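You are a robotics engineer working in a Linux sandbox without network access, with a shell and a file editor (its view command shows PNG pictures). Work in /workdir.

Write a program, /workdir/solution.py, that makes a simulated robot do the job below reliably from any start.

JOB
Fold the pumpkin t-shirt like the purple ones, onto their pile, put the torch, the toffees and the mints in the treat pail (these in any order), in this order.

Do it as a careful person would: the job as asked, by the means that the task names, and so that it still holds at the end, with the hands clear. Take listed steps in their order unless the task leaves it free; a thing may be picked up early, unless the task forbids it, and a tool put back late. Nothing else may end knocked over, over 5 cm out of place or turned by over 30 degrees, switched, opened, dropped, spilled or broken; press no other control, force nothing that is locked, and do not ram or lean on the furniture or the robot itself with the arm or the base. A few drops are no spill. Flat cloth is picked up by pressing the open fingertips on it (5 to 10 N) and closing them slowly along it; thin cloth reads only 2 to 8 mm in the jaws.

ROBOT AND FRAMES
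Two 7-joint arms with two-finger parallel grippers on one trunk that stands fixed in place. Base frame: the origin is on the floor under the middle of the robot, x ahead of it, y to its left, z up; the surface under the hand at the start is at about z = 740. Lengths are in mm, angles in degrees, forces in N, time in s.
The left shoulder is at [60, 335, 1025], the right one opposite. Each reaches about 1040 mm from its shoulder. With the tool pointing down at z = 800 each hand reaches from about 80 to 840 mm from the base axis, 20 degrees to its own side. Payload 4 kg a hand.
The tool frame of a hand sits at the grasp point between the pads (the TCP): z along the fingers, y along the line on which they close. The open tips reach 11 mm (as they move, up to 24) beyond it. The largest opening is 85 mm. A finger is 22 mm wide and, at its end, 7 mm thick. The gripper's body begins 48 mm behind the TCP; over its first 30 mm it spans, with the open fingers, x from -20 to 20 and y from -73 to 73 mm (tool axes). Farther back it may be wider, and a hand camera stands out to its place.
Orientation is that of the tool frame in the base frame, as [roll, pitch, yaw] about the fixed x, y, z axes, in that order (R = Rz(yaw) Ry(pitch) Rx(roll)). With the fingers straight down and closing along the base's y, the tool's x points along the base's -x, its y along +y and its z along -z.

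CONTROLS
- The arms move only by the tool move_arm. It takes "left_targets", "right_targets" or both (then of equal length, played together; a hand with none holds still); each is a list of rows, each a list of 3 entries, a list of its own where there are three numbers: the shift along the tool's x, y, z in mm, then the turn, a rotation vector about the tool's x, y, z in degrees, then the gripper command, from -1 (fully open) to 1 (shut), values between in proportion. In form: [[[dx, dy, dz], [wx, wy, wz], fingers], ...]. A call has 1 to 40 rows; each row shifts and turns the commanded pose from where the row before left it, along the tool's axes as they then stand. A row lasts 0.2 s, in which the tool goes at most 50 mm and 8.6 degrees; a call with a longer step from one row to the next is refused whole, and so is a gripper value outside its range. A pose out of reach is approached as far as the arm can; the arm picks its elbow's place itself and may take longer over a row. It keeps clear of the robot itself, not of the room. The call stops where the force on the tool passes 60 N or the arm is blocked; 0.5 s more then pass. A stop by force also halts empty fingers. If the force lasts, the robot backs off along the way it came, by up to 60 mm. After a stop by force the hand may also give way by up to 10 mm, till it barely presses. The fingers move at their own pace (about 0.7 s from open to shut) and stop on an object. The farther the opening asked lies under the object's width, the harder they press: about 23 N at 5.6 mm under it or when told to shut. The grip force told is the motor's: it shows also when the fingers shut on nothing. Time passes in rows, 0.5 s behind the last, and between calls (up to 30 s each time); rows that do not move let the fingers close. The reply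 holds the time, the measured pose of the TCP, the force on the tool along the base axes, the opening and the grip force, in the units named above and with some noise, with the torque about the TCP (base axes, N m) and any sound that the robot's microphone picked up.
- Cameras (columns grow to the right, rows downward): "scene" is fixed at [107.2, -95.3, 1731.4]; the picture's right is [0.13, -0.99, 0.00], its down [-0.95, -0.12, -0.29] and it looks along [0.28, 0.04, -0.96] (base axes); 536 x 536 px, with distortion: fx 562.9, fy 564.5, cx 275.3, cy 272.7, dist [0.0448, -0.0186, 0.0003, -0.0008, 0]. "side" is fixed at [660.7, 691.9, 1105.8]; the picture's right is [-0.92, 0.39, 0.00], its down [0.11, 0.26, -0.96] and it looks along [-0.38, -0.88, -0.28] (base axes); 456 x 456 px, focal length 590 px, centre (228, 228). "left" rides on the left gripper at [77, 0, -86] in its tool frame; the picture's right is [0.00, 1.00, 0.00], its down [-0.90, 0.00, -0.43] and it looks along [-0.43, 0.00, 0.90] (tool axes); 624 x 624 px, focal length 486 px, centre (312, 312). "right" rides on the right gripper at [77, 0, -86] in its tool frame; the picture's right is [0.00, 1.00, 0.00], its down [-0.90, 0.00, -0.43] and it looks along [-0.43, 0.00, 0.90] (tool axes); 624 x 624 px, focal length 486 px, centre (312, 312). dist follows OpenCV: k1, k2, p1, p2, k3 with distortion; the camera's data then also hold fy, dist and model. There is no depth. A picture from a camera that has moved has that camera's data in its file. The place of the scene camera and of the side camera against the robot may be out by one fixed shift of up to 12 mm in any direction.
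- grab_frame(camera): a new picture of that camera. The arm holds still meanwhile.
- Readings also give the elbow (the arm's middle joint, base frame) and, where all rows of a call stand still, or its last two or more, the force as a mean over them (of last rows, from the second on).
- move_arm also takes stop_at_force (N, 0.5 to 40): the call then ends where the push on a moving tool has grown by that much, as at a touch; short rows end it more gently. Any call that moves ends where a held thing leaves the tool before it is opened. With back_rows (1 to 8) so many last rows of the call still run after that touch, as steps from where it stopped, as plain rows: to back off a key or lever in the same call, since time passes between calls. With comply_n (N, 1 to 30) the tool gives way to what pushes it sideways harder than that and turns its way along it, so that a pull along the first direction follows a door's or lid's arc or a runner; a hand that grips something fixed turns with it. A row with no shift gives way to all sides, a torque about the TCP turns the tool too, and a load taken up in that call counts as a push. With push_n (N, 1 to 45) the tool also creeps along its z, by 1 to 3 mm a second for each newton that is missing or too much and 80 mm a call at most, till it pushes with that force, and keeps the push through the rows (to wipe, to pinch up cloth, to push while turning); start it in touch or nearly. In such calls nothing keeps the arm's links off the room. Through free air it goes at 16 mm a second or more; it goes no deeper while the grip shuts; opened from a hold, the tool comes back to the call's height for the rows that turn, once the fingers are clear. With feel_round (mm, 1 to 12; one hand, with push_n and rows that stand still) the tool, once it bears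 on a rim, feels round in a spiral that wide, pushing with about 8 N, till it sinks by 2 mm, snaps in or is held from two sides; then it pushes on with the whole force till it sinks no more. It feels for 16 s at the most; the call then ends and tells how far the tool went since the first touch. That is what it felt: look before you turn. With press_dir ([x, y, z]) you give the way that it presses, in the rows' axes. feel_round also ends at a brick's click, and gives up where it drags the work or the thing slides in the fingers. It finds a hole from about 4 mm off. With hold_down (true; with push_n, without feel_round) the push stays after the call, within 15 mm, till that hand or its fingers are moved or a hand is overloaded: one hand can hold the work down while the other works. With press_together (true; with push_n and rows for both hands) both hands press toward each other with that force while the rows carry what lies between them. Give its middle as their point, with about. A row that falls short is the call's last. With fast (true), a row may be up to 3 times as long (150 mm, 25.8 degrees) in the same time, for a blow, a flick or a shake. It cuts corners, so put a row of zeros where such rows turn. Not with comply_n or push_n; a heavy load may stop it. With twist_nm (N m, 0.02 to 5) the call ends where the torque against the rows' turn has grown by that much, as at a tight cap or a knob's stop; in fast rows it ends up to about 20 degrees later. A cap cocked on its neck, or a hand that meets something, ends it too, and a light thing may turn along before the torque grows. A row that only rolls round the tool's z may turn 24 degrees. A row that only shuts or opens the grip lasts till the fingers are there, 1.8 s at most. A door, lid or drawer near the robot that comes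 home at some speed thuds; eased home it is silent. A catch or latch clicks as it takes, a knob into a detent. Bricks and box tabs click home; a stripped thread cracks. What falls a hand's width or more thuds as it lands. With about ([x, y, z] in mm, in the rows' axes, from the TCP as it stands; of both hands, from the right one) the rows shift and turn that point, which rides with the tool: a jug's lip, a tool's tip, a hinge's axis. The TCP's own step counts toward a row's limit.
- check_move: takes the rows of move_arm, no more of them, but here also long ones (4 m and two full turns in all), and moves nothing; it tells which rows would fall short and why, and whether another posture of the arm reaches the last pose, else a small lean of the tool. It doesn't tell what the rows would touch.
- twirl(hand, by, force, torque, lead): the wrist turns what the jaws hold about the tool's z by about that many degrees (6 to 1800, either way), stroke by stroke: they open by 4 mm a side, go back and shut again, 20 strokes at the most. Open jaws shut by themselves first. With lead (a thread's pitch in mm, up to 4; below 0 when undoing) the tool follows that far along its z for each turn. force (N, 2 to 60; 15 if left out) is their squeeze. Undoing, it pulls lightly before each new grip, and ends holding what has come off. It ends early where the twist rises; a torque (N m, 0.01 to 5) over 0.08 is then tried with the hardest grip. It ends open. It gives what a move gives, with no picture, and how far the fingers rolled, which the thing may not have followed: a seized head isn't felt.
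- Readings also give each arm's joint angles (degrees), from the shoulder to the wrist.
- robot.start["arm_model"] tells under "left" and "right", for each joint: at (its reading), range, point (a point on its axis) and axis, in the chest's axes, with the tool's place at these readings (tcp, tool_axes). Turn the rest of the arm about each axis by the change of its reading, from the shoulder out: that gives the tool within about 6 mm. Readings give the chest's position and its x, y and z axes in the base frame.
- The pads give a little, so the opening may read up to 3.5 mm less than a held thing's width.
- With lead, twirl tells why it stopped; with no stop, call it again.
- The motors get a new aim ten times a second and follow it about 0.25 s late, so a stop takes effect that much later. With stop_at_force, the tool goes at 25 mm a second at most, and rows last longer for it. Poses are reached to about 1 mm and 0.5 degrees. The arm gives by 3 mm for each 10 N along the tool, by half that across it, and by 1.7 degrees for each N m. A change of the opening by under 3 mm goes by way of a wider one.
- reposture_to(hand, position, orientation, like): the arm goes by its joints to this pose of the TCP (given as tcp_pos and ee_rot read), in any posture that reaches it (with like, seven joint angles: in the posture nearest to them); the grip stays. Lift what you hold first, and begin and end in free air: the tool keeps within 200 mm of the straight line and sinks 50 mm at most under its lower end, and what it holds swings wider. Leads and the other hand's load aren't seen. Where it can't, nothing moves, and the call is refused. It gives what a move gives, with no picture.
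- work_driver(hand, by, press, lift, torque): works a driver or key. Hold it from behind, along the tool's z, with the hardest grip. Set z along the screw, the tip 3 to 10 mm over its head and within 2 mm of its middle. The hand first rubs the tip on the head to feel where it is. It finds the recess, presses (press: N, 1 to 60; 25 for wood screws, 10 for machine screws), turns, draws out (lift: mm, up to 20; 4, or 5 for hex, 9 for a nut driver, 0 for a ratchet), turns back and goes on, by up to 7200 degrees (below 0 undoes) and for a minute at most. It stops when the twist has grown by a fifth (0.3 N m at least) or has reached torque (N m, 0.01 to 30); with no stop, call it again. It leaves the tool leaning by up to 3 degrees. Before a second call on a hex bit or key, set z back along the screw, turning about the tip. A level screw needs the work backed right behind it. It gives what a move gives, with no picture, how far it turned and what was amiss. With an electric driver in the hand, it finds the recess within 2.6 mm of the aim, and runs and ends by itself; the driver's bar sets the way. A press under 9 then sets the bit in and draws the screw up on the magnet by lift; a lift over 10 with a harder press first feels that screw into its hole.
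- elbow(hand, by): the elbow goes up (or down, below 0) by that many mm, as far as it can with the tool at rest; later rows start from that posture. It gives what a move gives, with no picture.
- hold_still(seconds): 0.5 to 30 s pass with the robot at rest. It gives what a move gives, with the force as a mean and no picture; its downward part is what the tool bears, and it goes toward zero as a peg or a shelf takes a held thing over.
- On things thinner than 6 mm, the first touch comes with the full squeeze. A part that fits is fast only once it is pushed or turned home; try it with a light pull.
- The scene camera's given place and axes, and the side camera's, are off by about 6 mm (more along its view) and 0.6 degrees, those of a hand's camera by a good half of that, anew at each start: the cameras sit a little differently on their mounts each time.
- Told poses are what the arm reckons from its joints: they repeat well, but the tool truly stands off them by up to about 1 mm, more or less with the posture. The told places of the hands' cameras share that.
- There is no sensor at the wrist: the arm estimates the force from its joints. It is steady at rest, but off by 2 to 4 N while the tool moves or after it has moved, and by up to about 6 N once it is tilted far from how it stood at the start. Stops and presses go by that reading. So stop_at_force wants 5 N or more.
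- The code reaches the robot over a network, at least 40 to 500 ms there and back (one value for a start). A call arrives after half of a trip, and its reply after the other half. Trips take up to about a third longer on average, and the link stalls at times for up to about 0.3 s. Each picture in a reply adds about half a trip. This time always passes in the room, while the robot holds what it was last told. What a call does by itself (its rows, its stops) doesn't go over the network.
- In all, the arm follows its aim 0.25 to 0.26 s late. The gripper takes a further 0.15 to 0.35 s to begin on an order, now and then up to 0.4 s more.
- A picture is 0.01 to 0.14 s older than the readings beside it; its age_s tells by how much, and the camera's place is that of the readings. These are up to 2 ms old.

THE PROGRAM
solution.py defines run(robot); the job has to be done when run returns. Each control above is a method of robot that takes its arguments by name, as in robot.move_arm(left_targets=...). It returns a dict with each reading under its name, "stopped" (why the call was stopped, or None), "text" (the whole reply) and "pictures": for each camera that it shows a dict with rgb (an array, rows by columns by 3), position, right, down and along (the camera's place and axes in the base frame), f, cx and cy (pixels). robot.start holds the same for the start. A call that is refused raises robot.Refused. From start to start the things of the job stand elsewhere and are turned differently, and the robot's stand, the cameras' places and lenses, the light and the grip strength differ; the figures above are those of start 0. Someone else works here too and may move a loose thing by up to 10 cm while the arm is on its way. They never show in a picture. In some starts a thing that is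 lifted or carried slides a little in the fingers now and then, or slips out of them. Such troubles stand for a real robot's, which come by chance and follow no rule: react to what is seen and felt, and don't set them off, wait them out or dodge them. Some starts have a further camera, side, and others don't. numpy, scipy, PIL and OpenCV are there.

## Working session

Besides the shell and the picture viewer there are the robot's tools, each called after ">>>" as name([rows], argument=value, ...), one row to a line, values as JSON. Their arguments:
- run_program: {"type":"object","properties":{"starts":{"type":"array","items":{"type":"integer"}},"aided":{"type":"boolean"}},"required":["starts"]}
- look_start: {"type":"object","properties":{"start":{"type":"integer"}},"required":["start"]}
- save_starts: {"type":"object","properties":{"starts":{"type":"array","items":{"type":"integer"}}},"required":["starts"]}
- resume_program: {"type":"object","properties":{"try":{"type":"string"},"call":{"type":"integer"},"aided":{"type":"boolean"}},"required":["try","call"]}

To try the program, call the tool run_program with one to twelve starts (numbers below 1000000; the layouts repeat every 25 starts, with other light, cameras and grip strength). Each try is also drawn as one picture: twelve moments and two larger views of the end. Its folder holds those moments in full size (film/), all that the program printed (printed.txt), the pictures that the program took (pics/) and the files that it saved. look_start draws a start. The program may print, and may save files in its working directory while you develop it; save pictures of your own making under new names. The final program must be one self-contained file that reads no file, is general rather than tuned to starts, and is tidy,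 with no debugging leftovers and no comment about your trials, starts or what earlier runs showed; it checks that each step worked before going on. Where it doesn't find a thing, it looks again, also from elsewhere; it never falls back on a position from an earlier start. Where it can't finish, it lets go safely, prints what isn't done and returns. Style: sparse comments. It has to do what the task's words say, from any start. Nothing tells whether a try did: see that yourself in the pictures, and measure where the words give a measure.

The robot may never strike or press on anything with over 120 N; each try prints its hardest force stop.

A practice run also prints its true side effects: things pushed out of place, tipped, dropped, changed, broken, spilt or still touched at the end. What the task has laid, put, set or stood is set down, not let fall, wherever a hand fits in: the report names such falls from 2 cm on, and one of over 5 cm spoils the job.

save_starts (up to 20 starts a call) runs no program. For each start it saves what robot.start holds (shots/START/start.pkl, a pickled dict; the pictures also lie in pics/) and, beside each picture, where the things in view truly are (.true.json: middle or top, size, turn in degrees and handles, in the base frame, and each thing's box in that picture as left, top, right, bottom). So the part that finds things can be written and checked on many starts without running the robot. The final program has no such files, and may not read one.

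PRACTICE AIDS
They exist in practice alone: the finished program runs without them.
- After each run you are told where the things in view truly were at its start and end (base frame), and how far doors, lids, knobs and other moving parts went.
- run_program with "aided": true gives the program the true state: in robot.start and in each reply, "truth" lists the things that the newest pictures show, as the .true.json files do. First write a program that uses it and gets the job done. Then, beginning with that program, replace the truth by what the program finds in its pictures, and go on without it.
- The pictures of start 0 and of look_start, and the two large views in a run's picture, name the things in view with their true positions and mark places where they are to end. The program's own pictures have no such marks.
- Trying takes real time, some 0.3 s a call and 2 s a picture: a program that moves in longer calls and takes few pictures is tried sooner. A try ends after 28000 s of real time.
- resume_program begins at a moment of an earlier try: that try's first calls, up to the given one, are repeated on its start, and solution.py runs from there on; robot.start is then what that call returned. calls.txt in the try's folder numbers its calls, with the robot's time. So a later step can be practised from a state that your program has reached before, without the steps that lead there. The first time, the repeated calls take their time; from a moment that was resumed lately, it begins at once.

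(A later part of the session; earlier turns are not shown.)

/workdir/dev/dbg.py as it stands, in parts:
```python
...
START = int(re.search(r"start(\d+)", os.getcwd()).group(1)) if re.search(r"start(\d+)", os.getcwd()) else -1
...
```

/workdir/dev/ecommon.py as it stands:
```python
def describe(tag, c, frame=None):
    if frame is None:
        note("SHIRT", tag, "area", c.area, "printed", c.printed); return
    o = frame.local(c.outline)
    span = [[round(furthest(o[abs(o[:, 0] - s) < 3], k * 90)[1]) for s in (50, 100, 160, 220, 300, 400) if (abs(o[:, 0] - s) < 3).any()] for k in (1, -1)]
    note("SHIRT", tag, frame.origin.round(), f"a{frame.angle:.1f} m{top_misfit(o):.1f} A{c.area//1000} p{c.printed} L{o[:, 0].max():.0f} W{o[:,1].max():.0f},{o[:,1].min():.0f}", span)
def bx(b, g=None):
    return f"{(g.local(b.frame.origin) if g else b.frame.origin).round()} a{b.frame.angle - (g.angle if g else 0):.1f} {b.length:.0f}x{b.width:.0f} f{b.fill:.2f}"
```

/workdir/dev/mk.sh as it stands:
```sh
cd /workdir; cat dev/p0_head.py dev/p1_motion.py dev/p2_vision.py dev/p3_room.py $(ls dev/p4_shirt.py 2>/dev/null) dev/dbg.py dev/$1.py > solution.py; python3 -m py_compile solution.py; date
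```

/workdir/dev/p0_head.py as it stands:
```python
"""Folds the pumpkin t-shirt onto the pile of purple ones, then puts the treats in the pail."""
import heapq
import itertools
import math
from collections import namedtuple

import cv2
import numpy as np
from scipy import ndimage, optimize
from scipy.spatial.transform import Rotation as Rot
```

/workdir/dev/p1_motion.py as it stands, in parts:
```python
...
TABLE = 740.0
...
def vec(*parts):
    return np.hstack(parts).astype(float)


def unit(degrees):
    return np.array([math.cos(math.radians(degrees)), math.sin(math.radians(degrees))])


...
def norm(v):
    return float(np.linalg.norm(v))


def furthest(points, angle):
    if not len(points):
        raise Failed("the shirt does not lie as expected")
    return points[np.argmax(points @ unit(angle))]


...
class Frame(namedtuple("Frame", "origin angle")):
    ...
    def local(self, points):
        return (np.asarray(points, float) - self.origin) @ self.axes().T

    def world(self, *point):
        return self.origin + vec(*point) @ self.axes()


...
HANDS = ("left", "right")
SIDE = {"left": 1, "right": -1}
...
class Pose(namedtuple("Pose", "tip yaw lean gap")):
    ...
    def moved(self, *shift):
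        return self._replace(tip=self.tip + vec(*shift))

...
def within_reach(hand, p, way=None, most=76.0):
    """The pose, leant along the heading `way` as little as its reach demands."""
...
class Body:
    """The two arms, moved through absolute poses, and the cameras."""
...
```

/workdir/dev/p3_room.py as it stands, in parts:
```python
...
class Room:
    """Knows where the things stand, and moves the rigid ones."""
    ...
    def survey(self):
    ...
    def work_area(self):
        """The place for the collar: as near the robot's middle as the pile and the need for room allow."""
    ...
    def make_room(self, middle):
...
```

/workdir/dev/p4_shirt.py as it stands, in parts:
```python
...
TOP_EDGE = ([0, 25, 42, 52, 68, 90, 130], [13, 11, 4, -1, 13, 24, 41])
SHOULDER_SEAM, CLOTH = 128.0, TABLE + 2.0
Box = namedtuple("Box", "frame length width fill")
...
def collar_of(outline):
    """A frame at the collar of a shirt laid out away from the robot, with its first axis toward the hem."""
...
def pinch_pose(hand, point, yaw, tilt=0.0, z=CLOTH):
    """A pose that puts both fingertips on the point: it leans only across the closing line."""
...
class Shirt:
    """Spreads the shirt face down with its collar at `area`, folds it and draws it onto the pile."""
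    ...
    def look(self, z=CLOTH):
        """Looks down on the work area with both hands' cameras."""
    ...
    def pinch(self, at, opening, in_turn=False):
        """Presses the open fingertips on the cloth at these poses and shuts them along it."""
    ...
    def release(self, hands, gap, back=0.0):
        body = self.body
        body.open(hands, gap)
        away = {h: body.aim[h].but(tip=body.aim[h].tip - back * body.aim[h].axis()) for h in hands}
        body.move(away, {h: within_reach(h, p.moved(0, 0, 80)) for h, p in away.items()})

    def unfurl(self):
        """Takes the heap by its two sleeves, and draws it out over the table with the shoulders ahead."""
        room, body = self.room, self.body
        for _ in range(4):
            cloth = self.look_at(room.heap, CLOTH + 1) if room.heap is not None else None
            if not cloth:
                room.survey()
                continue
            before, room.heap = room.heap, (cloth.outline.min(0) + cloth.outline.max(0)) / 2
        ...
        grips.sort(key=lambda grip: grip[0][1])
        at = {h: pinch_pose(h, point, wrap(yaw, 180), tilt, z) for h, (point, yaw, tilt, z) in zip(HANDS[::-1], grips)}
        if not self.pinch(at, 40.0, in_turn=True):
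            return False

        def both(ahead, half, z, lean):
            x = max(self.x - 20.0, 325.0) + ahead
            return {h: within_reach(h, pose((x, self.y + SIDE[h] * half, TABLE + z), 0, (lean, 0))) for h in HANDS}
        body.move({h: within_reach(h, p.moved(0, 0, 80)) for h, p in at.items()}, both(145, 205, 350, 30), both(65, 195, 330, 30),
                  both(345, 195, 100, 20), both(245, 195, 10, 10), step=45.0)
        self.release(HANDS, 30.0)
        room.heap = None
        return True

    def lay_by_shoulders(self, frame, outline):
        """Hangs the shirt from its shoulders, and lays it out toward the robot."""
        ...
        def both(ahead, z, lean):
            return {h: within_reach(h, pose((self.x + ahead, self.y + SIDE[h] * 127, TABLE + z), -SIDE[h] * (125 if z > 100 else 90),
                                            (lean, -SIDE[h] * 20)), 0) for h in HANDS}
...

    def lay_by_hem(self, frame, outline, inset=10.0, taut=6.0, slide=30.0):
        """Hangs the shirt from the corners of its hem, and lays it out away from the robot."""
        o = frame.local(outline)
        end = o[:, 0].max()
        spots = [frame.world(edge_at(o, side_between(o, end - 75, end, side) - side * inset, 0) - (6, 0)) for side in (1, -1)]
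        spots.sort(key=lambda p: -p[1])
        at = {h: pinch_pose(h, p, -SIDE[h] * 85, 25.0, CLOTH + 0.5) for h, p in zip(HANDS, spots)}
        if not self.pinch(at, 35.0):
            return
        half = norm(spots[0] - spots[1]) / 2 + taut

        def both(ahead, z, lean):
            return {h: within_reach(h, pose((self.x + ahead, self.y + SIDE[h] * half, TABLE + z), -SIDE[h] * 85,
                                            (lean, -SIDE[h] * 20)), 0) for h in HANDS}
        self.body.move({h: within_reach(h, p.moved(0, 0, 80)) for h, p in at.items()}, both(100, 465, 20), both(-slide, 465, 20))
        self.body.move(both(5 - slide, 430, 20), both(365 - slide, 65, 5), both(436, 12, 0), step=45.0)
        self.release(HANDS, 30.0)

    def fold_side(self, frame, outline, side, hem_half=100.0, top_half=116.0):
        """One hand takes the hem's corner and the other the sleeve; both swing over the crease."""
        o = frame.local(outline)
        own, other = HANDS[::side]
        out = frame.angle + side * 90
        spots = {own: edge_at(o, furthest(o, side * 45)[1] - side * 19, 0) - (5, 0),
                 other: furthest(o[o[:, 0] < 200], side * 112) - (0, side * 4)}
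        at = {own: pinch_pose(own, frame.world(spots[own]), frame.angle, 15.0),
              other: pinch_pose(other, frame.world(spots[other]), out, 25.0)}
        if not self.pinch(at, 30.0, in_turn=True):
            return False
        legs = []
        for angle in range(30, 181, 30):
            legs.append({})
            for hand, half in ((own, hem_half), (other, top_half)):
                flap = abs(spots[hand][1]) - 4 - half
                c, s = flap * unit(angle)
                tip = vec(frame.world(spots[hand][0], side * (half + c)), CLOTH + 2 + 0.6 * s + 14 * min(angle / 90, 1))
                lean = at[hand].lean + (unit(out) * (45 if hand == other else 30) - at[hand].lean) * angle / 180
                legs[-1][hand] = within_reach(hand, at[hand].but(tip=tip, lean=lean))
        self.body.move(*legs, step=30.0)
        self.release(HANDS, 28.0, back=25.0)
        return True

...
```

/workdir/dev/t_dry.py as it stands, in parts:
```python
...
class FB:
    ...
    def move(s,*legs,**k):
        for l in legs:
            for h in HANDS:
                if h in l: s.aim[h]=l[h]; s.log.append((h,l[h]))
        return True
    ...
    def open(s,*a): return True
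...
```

View /workdir/viz/m1.png

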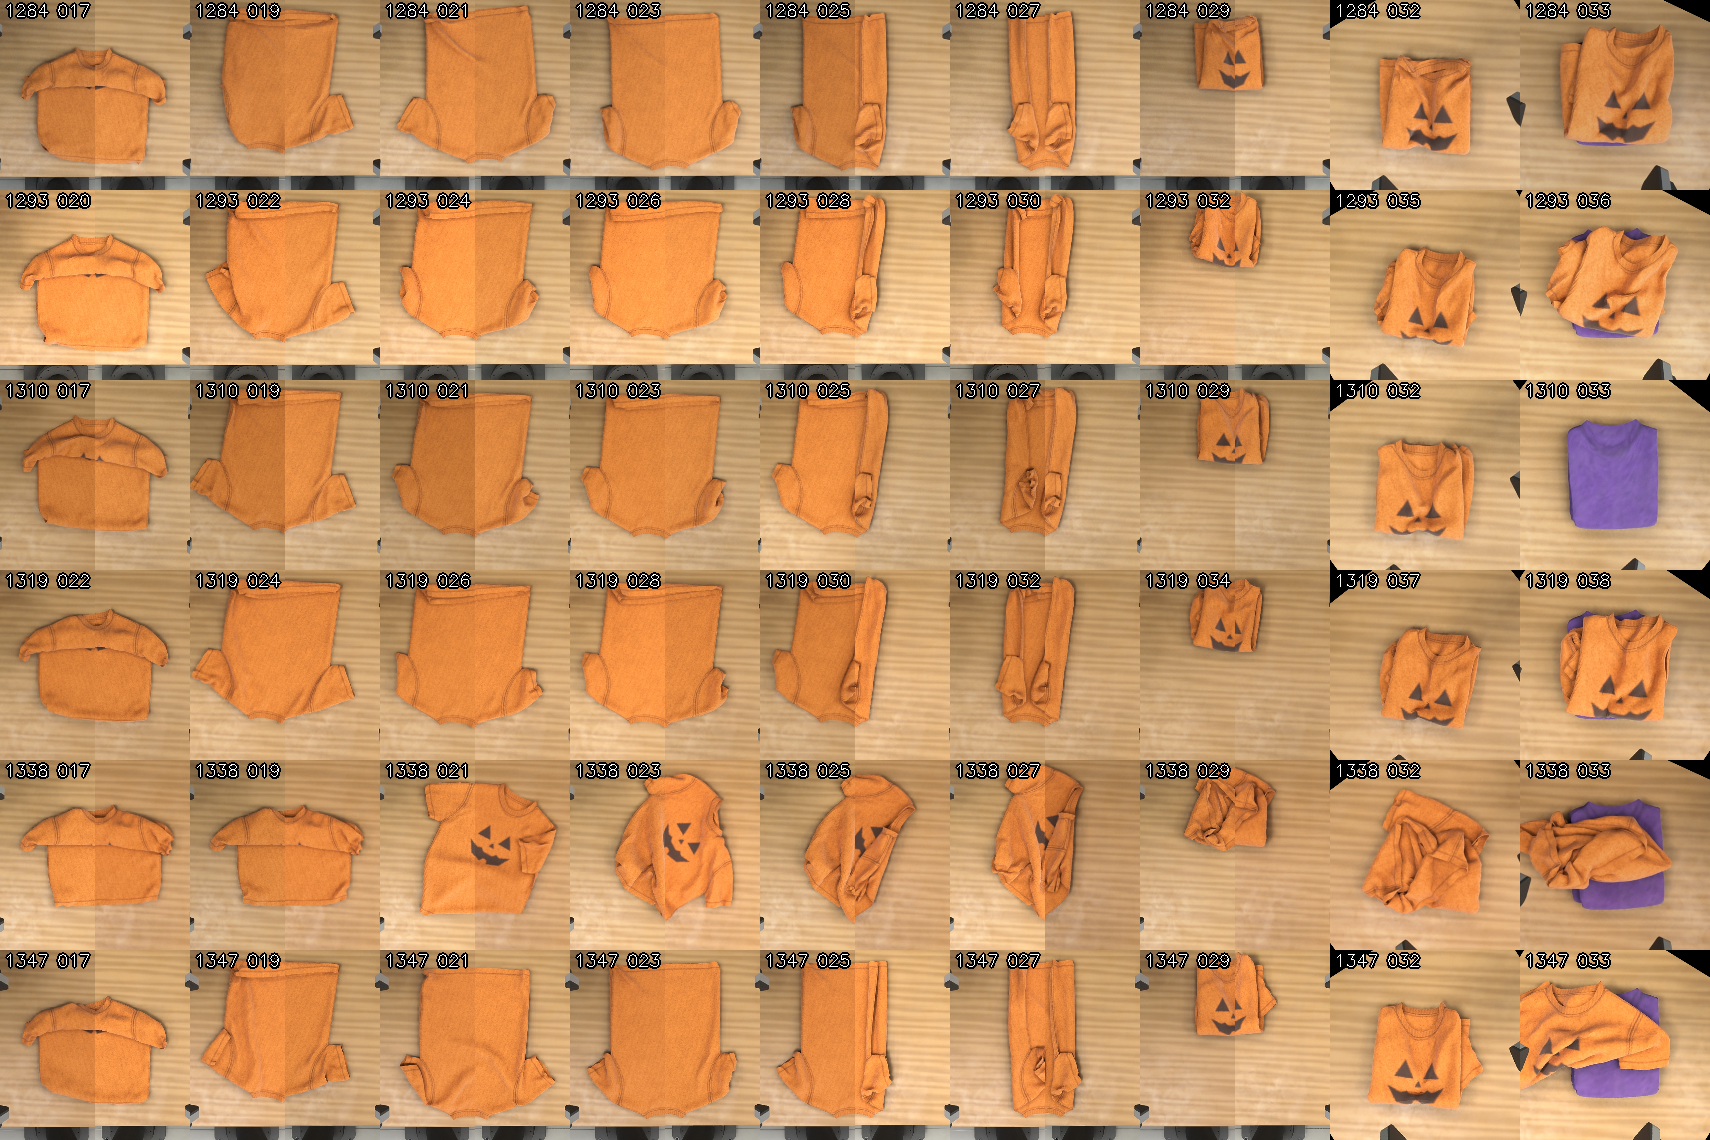

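View /workdir/viz/m.png

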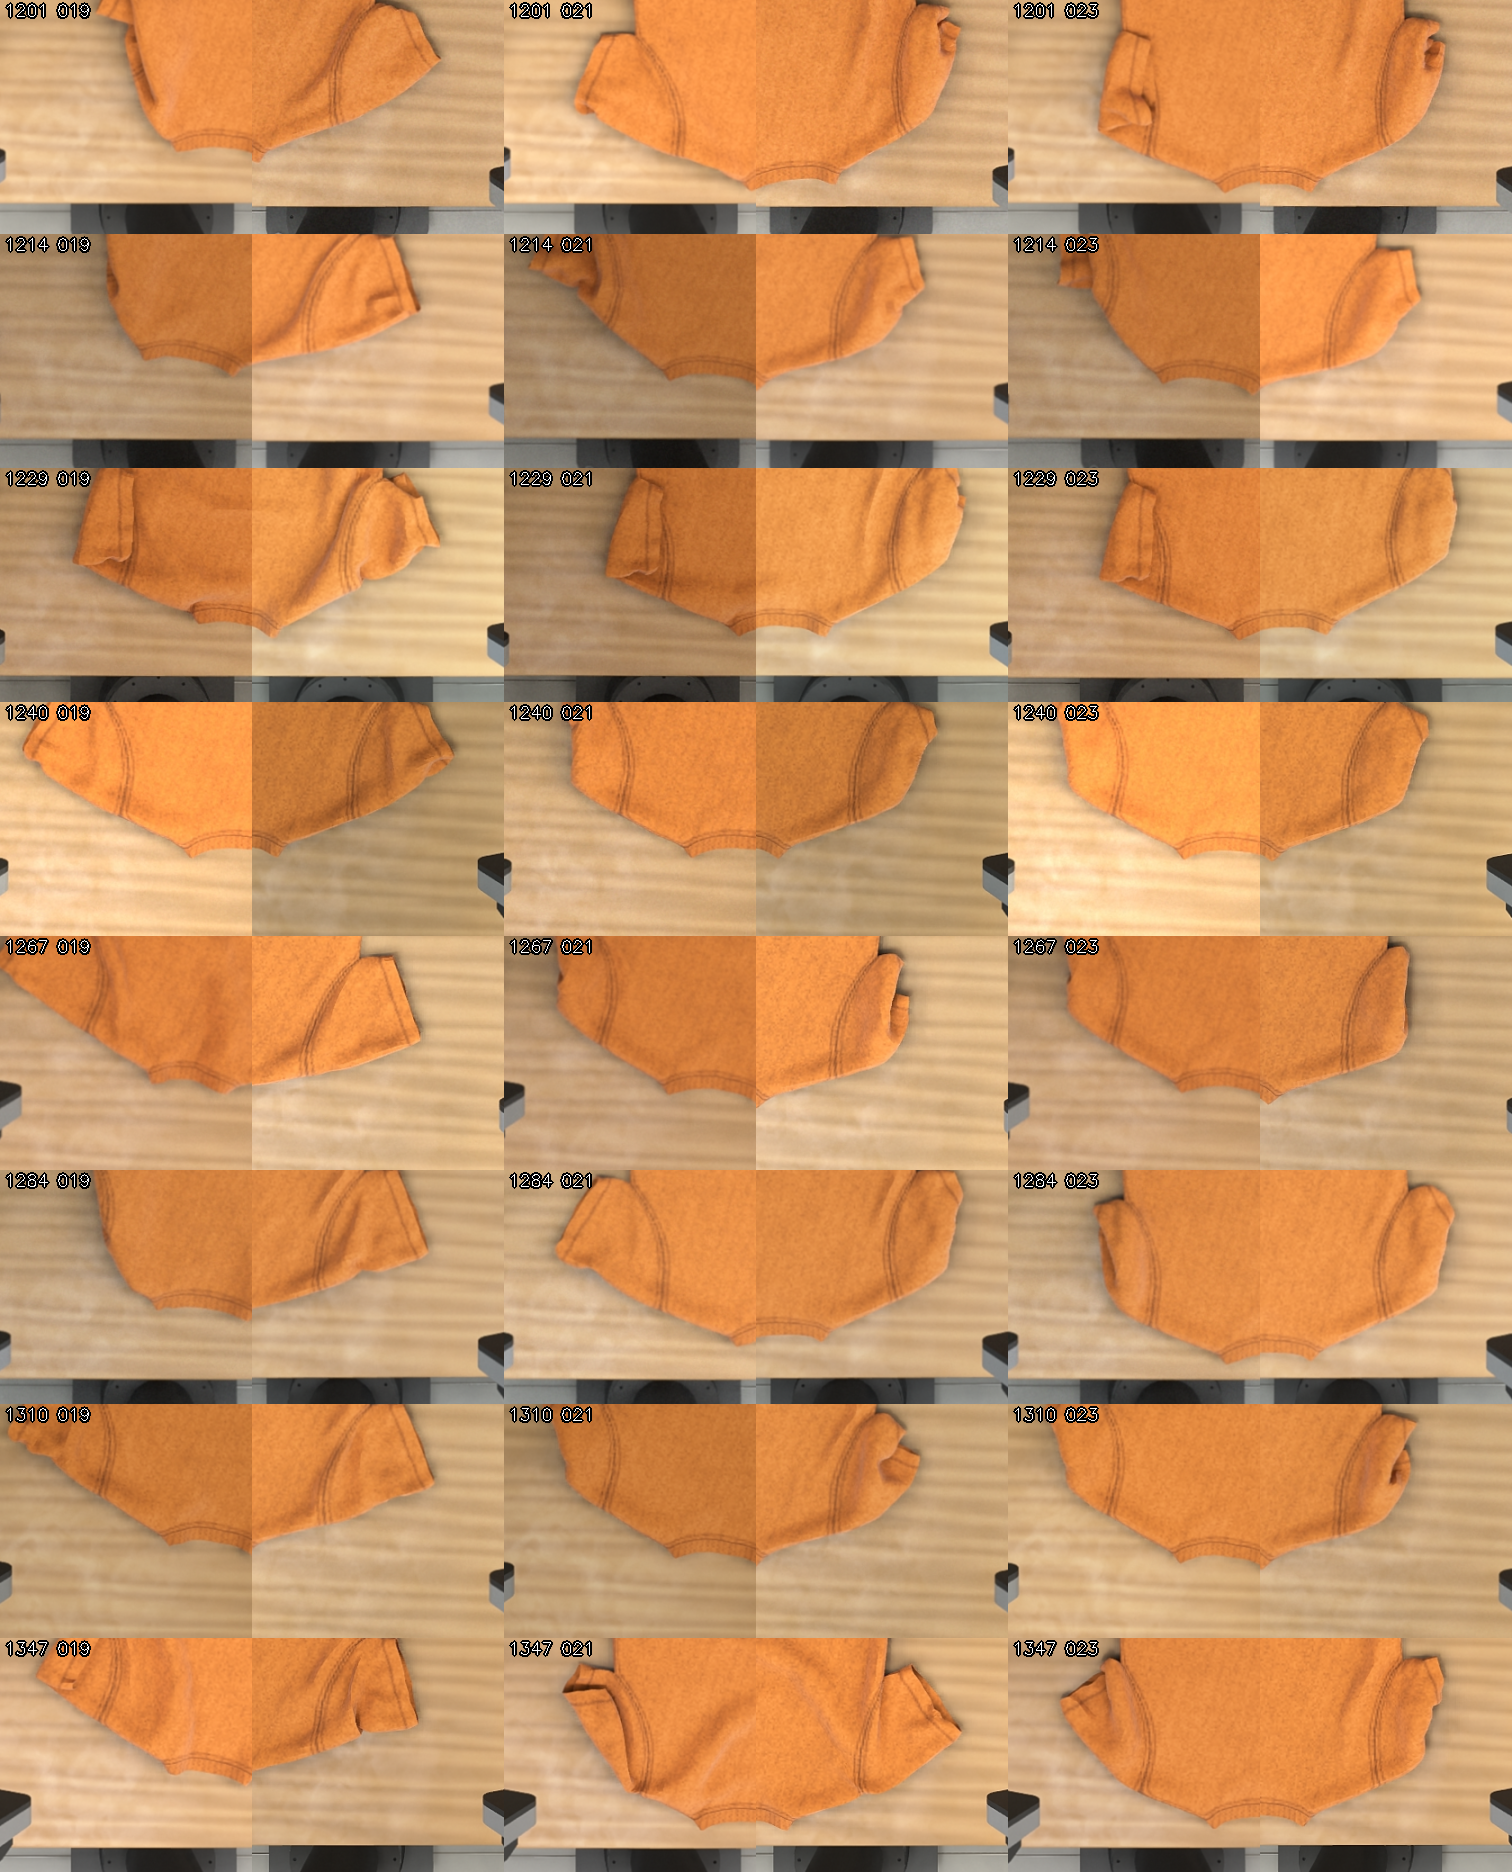

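```bash
cd /workdir; grep -n "lay_by_hem" runs/024_start1338/log.txt | head -12 | cut -c1-250; grep "tow" runs/024_start1310/log.txt | cut -c1-200; for d in runs/024*; do grep "pinch<tow" $d/log.txt | grep -v travel | grep -o " g[0-9.]*" | tr '\n' ' '; echo; done; grep "unfurl" runs/024_start1338/log.txt | cut -c1-250
```

```text
89:#78 [150.4 416s] travel<pinch<lay_by_hem l:[430,121,911] y-85 l[2,-25] F[0.5,0.8,0.7] g34.6 j[-38,42,-77,113,31,44,36] r:[423,-176,910] y85 l[2,25] F[-0.5,0.2,3.1] g35.6 j[-44,32,-66,115,8,41,64] 
90:#79 [154.9 451s] pinch<lay_by_hem l:[430,121,745] y-85 l[2,-25] F[-3.5,1.6,9.4] g1.7 j[-22,53,-48,121,50,16,27] r:[421,-176,744] y86 l[2,25] F[-2.7,-0.3,11.1] g0.0 j[-26,48,-41,124,22,13,61] 
91:#80 [157.2 480s] open<pinch<lay_by_hem r:[420,-176,744] y85 l[2,25] F[-0.1,0.7,1.6] g34.6 j[-26,48,-41,124,22,13,61] 
92:#81 [159.7 508s] pinch<lay_by_hem r:[422,-176,744] y85 l[2,25] F[-0.8,-1.1,12.0] g0.0 j[-26,48,-41,124,22,13,61] 
93:#82 [162.1 534s] open<pinch<lay_by_hem r:[422,-176,744] y85 l[2,25] F[-0.7,-0.4,1.0] g43.9 j[-26,48,-41,124,22,13,61] 
94:#83 [164.6 566s] pinch<lay_by_hem r:[422,-176,745] y86 l[2,25] F[-2.7,-3.5,18.9] g0.0 j[-27,48,-41,124,23,13,61] 
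95:#84 [167.0 597s] open<pinch<lay_by_hem r:[422,-176,744] y85 l[2,25] F[-1.8,0.4,1.6] g53.1 j[-27,48,-41,124,23,13,61] 
97:#86 [170.6 634s] release<pinch<lay_by_hem l:[430,121,822] y-85 l[2,-25] F[1.1,0.0,0.1] g34.6 j[-30,47,-63,119,40,29,32] r:[423,-176,819] y85 l[2,25] F[-2.4,-0.9,1.5] g35.3 j[-34,40,-53,122,17,26,61] 
114:#101 [204.6 890s] travel<pinch<lay_by_hem l:[676,134,910] y-85 l[2,-25] F[-0.1,0.2,0.7] g34.6 j[-19,62,-68,60,35,71,54] r:[748,26,910] y85 l[7,27] F[0.8,0.3,0.1] g35.6 j[7,67,-50,32,24,72,58] 
115:#102 [212.1 963s] pinch<lay_by_hem l:[675,133,745] y-85 l[2,-25] F[-2.4,0.8,7.3] g2.6 j[-19,74,-61,68,42,54,55] r:[748,27,746] y85 l[2,25] F[-1.2,0.8,8.3] g2.3 j[9,81,-48,28,26,67,62] 
116:#103 [217.0 1028s] lay_by_hem l:[293,70,1204] y-85 l[20,-20] F[1.1,-0.5,1.5] g2.6 j[-66,22,-142,92,27,80,11] r:[294,-72,1204] y85 l[20,20] F[1.3,0.0,0.6] g2.3 j[-32,-27,-37,92,-34,86,75] 
117:#104 [222.2 1095s] lay_by_hem l:[761,71,754] y-85 l[3,-20] F[-0.3,-0.4,1.5] g2.6 j[0,80,-59,34,41,71,60] r:[760,-70,751] y85 l[3,20] F[-0.9,-0.4,2.0] g2.3 j[2,77,-43,34,24,67,66] 
#144 [313.6 1846s] settle<travel<pinch<tow r:[594,-1,909] y90 l[0,0] F[0.8,0.0,-1.6] g85.3 j[21,52,-28,50,22,82,47] 
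#145 [315.0 1848s] travel<pinch<tow r:[595,-1,910] y90 l[0,0] F[1.1,-0.2,-1.6] g55.1 j[21,52,-28,50,22,82,48] 
#146 [318.6 1877s] pinch<tow r:[597,-1,747] y90 l[1,0] F[-0.1,-0.7,8.1] g7.3 j[21,61,-25,63,25,60,44] 
#147 [321.3 1906s] tow r:[426,-2,753] y90 l[0,0] F[-1.0,0.5,-0.6] g6.8 j[27,47,-24,96,26,43,27] 
#148 [323.2 1924s] open<release<tow r:[426,-2,752] y90 l[0,0] F[-0.3,0.0,-1.1] g44.8 j[27,47,-24,96,26,43,27] 
#149 [324.5 1934s] release<tow r:[425,-2,858] y90 l[0,0] F[0.7,-0.7,-2.0] g44.8 j[24,37,-28,91,20,57,31] 
#153 [330.5 1943s] travel<pinch<tow r:[499,-93,910] y1 l[0,0] F[-1.4,0.4,-1.7] g55.1 j[23,32,-9,85,6,64,-32] 
#154 [334.1 1974s] pinch<tow r:[501,-90,749] y1 l[1,1] F[0.0,1.6,12.7] g8.1 j[23,45,-8,95,9,40,-35] 
#155 [335.7 1994s] tow SHORT r:[498,-129,762] y1 l[0,0] F[0.1,0.7,0.4] g0.0 j[19,43,-9,98,9,40,-32] !! stopped in row 5 (right hand): the held thing left the tool; the commanded pose is now the measur
#156 [337.6 2009s] open<release<tow r:[498,-129,761] y1 l[0,0] F[-0.3,-0.2,0.4] g44.8 j[19,43,-9,98,9,40,-32] 
#157 [338.9 2020s] release<tow r:[498,-128,867] y1 l[0,0] F[2.2,1.5,-1.4] g44.8 j[18,33,-10,92,7,55,-30] 
 g6.5  g20.5 
 g6.1  g7.6 
 g4.3  g2.4 
 g6.1  g13.2 
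 g6.6  g6.3 
 g7.6  g8.8 
 g5.1  g6.5 
 g7.5  g3.2 
 g7.3  g8.1 
 g7.6  g6.9 
 g2.0  g1.7 
 g6.0  g0.5  g55.5  g2.0 
#62 [108.7 155s] settle<travel<look_at<unfurl r:[446,-147,1038] y26 l[23,11] F[1.1,-0.9,0.5] g85.1 j[-18,-1,-42,110,-2,45,3] 
#63 [109.6 157s] travel<look_at<unfurl r:[446,-147,1038] y26 l[23,11] F[0.9,-0.5,1.2] g85.1 j[-18,-1,-41,110,-2,45,4] 
#64 pic 16 right look_at<unfurl
#65 [114.5 165s] settle<travel<pinch<unfurl r:[525,-217,910] y-25 l[0,0] F[-1.4,0.1,1.9] g85.1 j[-15,38,-48,88,30,68,-64] 
#66 [116.1 167s] travel<pinch<unfurl r:[525,-216,910] y-25 l[0,0] F[-0.5,0.9,0.9] g39.9 j[-16,37,-49,89,29,67,-64] 
#67 [121.0 172s] settle<travel<pinch<unfurl l:[478,-8,909] y-70 l[7,-19] F[1.0,1.1,1.1] g85.1 j[-3,38,-55,97,30,44,10] 
#68 [123.3 176s] travel<pinch<unfurl l:[477,-8,911] y-70 l[7,-19] F[1.9,0.3,1.1] g40.3 j[-3,38,-55,97,30,44,10] 
#69 [126.8 208s] pinch<unfurl l:[477,-10,745] y-70 l[7,-19] F[-0.8,-1.1,7.5] g5.0 j[9,50,-35,106,44,18,0] r:[527,-214,743] y-25 l[0,0] F[0.9,2.5,9.6] g2.3 j[-9,51,-37,98,41,45,-73] 
#70 [134.1 343s] unfurl l:[570,194,752] y-0 l[11,0] F[0.8,-0.1,1.9] g3.6 j[-2,47,-29,101,46,34,-55] r:[571,-194,751] y-0 l[11,0] F[0.3,0.7,1.4] g2.3 j[-143,-48,-144,101,-45,35,24] 
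#71 [136.1 373s] open<release<unfurl l:[570,195,751] y-0 l[10,0] F[0.4,0.7,1.8] g30.4 j[-2,47,-29,101,46,34,-55] r:[571,-194,750] y-0 l[10,0] F[-0.6,0.6,0.5] g30.4 j[-143,-48,-143,100,-45,35,24] 
#72 [137.5 391s] release<unfurl l:[569,195,831] y-0 l[11,0] F[0.2,0.3,0.5] g30.4 j[-7,40,-38,97,40,46,-49] r:[570,-195,831] y-0 l[10,0] F[-1.3,0.6,1.5] g30.4 j[-139,-41,-137,97,-37,45,17] 
SHIRT unfurled area 91317 printed 0
```

```bash
cd /workdir; python3 - <<'EOF'
s=open('dev/p4_shirt.py').read()
s=s.replace('''    def unfurl(self):''','''    def unfurl(self, back=0.0):''')
s=s.replace('''        body.move({h: within_reach(h, p.moved(0, 0, 80)) for h, p in at.items()}, both(145, 205, 350, 30), both(65, 195, 330, 30),
                  both(345, 195, 100, 20), both(245, 195, 10, 10), step=45.0)
''','''        body.move({h: within_reach(h, p.moved(0, 0, 80)) for h, p in at.items()}, both(145, 205, 420, 30), both(-20, 205, 420, 20))
        body.move(both(-10, 205, 380, 20), both(380, 205, 80, 20), both(400 - back, 205, 10, 10), step=45.0)
''')
s=s.replace('''    def lay_by_hem(self, frame, outline, inset=10.0, taut=6.0, slide=30.0):''','''    def lay_by_hem(self, frame, outline, inset=12.0, taut=6.0, slide=30.0, flip=False):''')
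s=s.replace('''        self.body.move({h: within_reach(h, p.moved(0, 0, 80)) for h, p in at.items()}, both(100, 465, 20), both(-slide, 465, 20))
''','''        if flip:
            far = min(543.0, 950.0 - self.x)
            self.body.move({h: within_reach(h, p.moved(0, 0, 80)) for h, p in at.items()}, both(far, 455, 40))
            self.body.move(both(far - 30, 420, 38), both(far - 380, 60, 5), both(58, 12, 0), step=45.0)
            return self.release(HANDS, 30.0)
        self.body.move({h: within_reach(h, p.moved(0, 0, 80)) for h, p in at.items()}, both(100, 465, 20), both(-slide, 465, 20))
''')
s=s.replace('''    def fold_side(self''','''    def turn_sleeves(self, frame, outline, hands, inward=70.0, high=70.0):
        """Lifts the sleeves by the fold and lays them back, so that a cuff that lay underneath trails outward."""
        o = frame.local(outline)
        spots = {h: o[np.linalg.norm(o - CUFF * (1, SIDE[h]), axis=1).argmin()] - (0, SIDE[h] * 5) for h in hands}
        at = {h: pinch_pose(h, frame.world(p), frame.angle, 0.0, CLOTH + 1) for h, p in spots.items()}
        if self.pinch(at, 30.0):
            self.body.move(*({h: within_reach(h, p.moved(-way * unit(frame.angle + SIDE[h] * 70), z)) for h, p in at.items()}
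                             for way, z in ((12, high), (inward, 12))), step=20.0)
            self.release(hands, 26.0)

    def draw_sleeves(self, frame, outline, hands):
        o = frame.local(outline)
        spots = {h: furthest(o[o[:, 0] < 200], SIDE[h] * 100) - (0, SIDE[h] * 3) for h in hands}
        at = {h: pinch_pose(h, frame.world(p), frame.angle, 0.0, CLOTH) for h, p in spots.items()}
        if self.pinch(at, 26.0):
            short = {h: (CUFF * (1, SIDE[h]) - p) @ unit(SIDE[h] * 65) for h, p in spots.items()}
            self.body.move(*({h: within_reach(h, p.moved(share * short[h] * unit(frame.angle + SIDE[h] * 80), z)) for h, p in at.items()}
                             for share, z in ((0.4, 25), (1.0, 8))), step=20.0)
            self.release(hands, 26.0)

    def fold_side(self''')
s=s.replace('''SHOULDER_SEAM, CLOTH = 128.0, TABLE + 2.0''','''SHOULDER_SEAM, CUFF, CLOTH = 128.0, vec(100, 240), TABLE + 2.0''')
open('dev/p4_shirt.py','w').write(s)
EOF
cat dev/ecommon.py > dev/e18.py; cat >> dev/e18.py <<'EOF'
def run(robot):
    V = (START // 25) % 6
    body = Body(robot)
    room = Room(body)
    room.survey()
    area = room.work_area()
    room.make_room(area[1])
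    sh = Shirt(room, area)
    sh.unfurl(0 if V in (0, 2) else 110)
    c = sh.look(); describe("unfurled", c)
    def near(c): return Frame(vec(c.outline[:, 0].max(), sh.y), 180.0)
    def see(tag):
        c = sh.look(); f = collar_of(c.outline); describe(f"V{V} {tag}", c, f); return c, f
    if V < 4:
        sh.lay_by_hem(near(c), c.outline); c, f = see("hem")
        if V < 2:
            sh.lay_by_hem(f, c.outline, flip=True); c = sh.look()
            sh.lay_by_hem(near(c), c.outline); c, f = see("hem")
        else:
            sh.lay_by_shoulders(f, c.outline); c, f = see("sho")
    else:
        g = Frame(np.mean([furthest(c.outline, k * 13) for k in (1, -1)], 0), 0.0)
        sh.lay_by_shoulders(Frame(g.origin, 0.0), 2 * g.origin - c.outline) if False else None
        o = g.local(c.outline)
        class Mirror(Frame):
            def axes(self): return np.array([[-1.0, 0], [0, 1.0]])
        sh.lay_by_shoulders(Mirror(g.origin, 180.0), c.outline); c, f = see("sho")
    for k in range(1 if V < 2 else 2):
        o = f.local(c.outline)
        hands = [h for h in HANDS if np.linalg.norm(o - CUFF * (1, SIDE[h]), axis=1).min() > 18]
        if not hands: break
        sh.turn_sleeves(f, c.outline, hands, *[(70, 70), (55, 60)][V % 2]); c = sh.look()
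        sh.draw_sleeves(f, c.outline, hands); c, f = see("drawn")
EOF
sh dev/mk.sh e18; python3 -c "print([1350+25*i+l for i in range(6) for l in (6,20)])"
```

```text
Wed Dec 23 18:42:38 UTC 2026
[1356, 1370, 1381, 1395, 1406, 1420, 1431, 1445, 1456, 1470, 1481, 1495]
```

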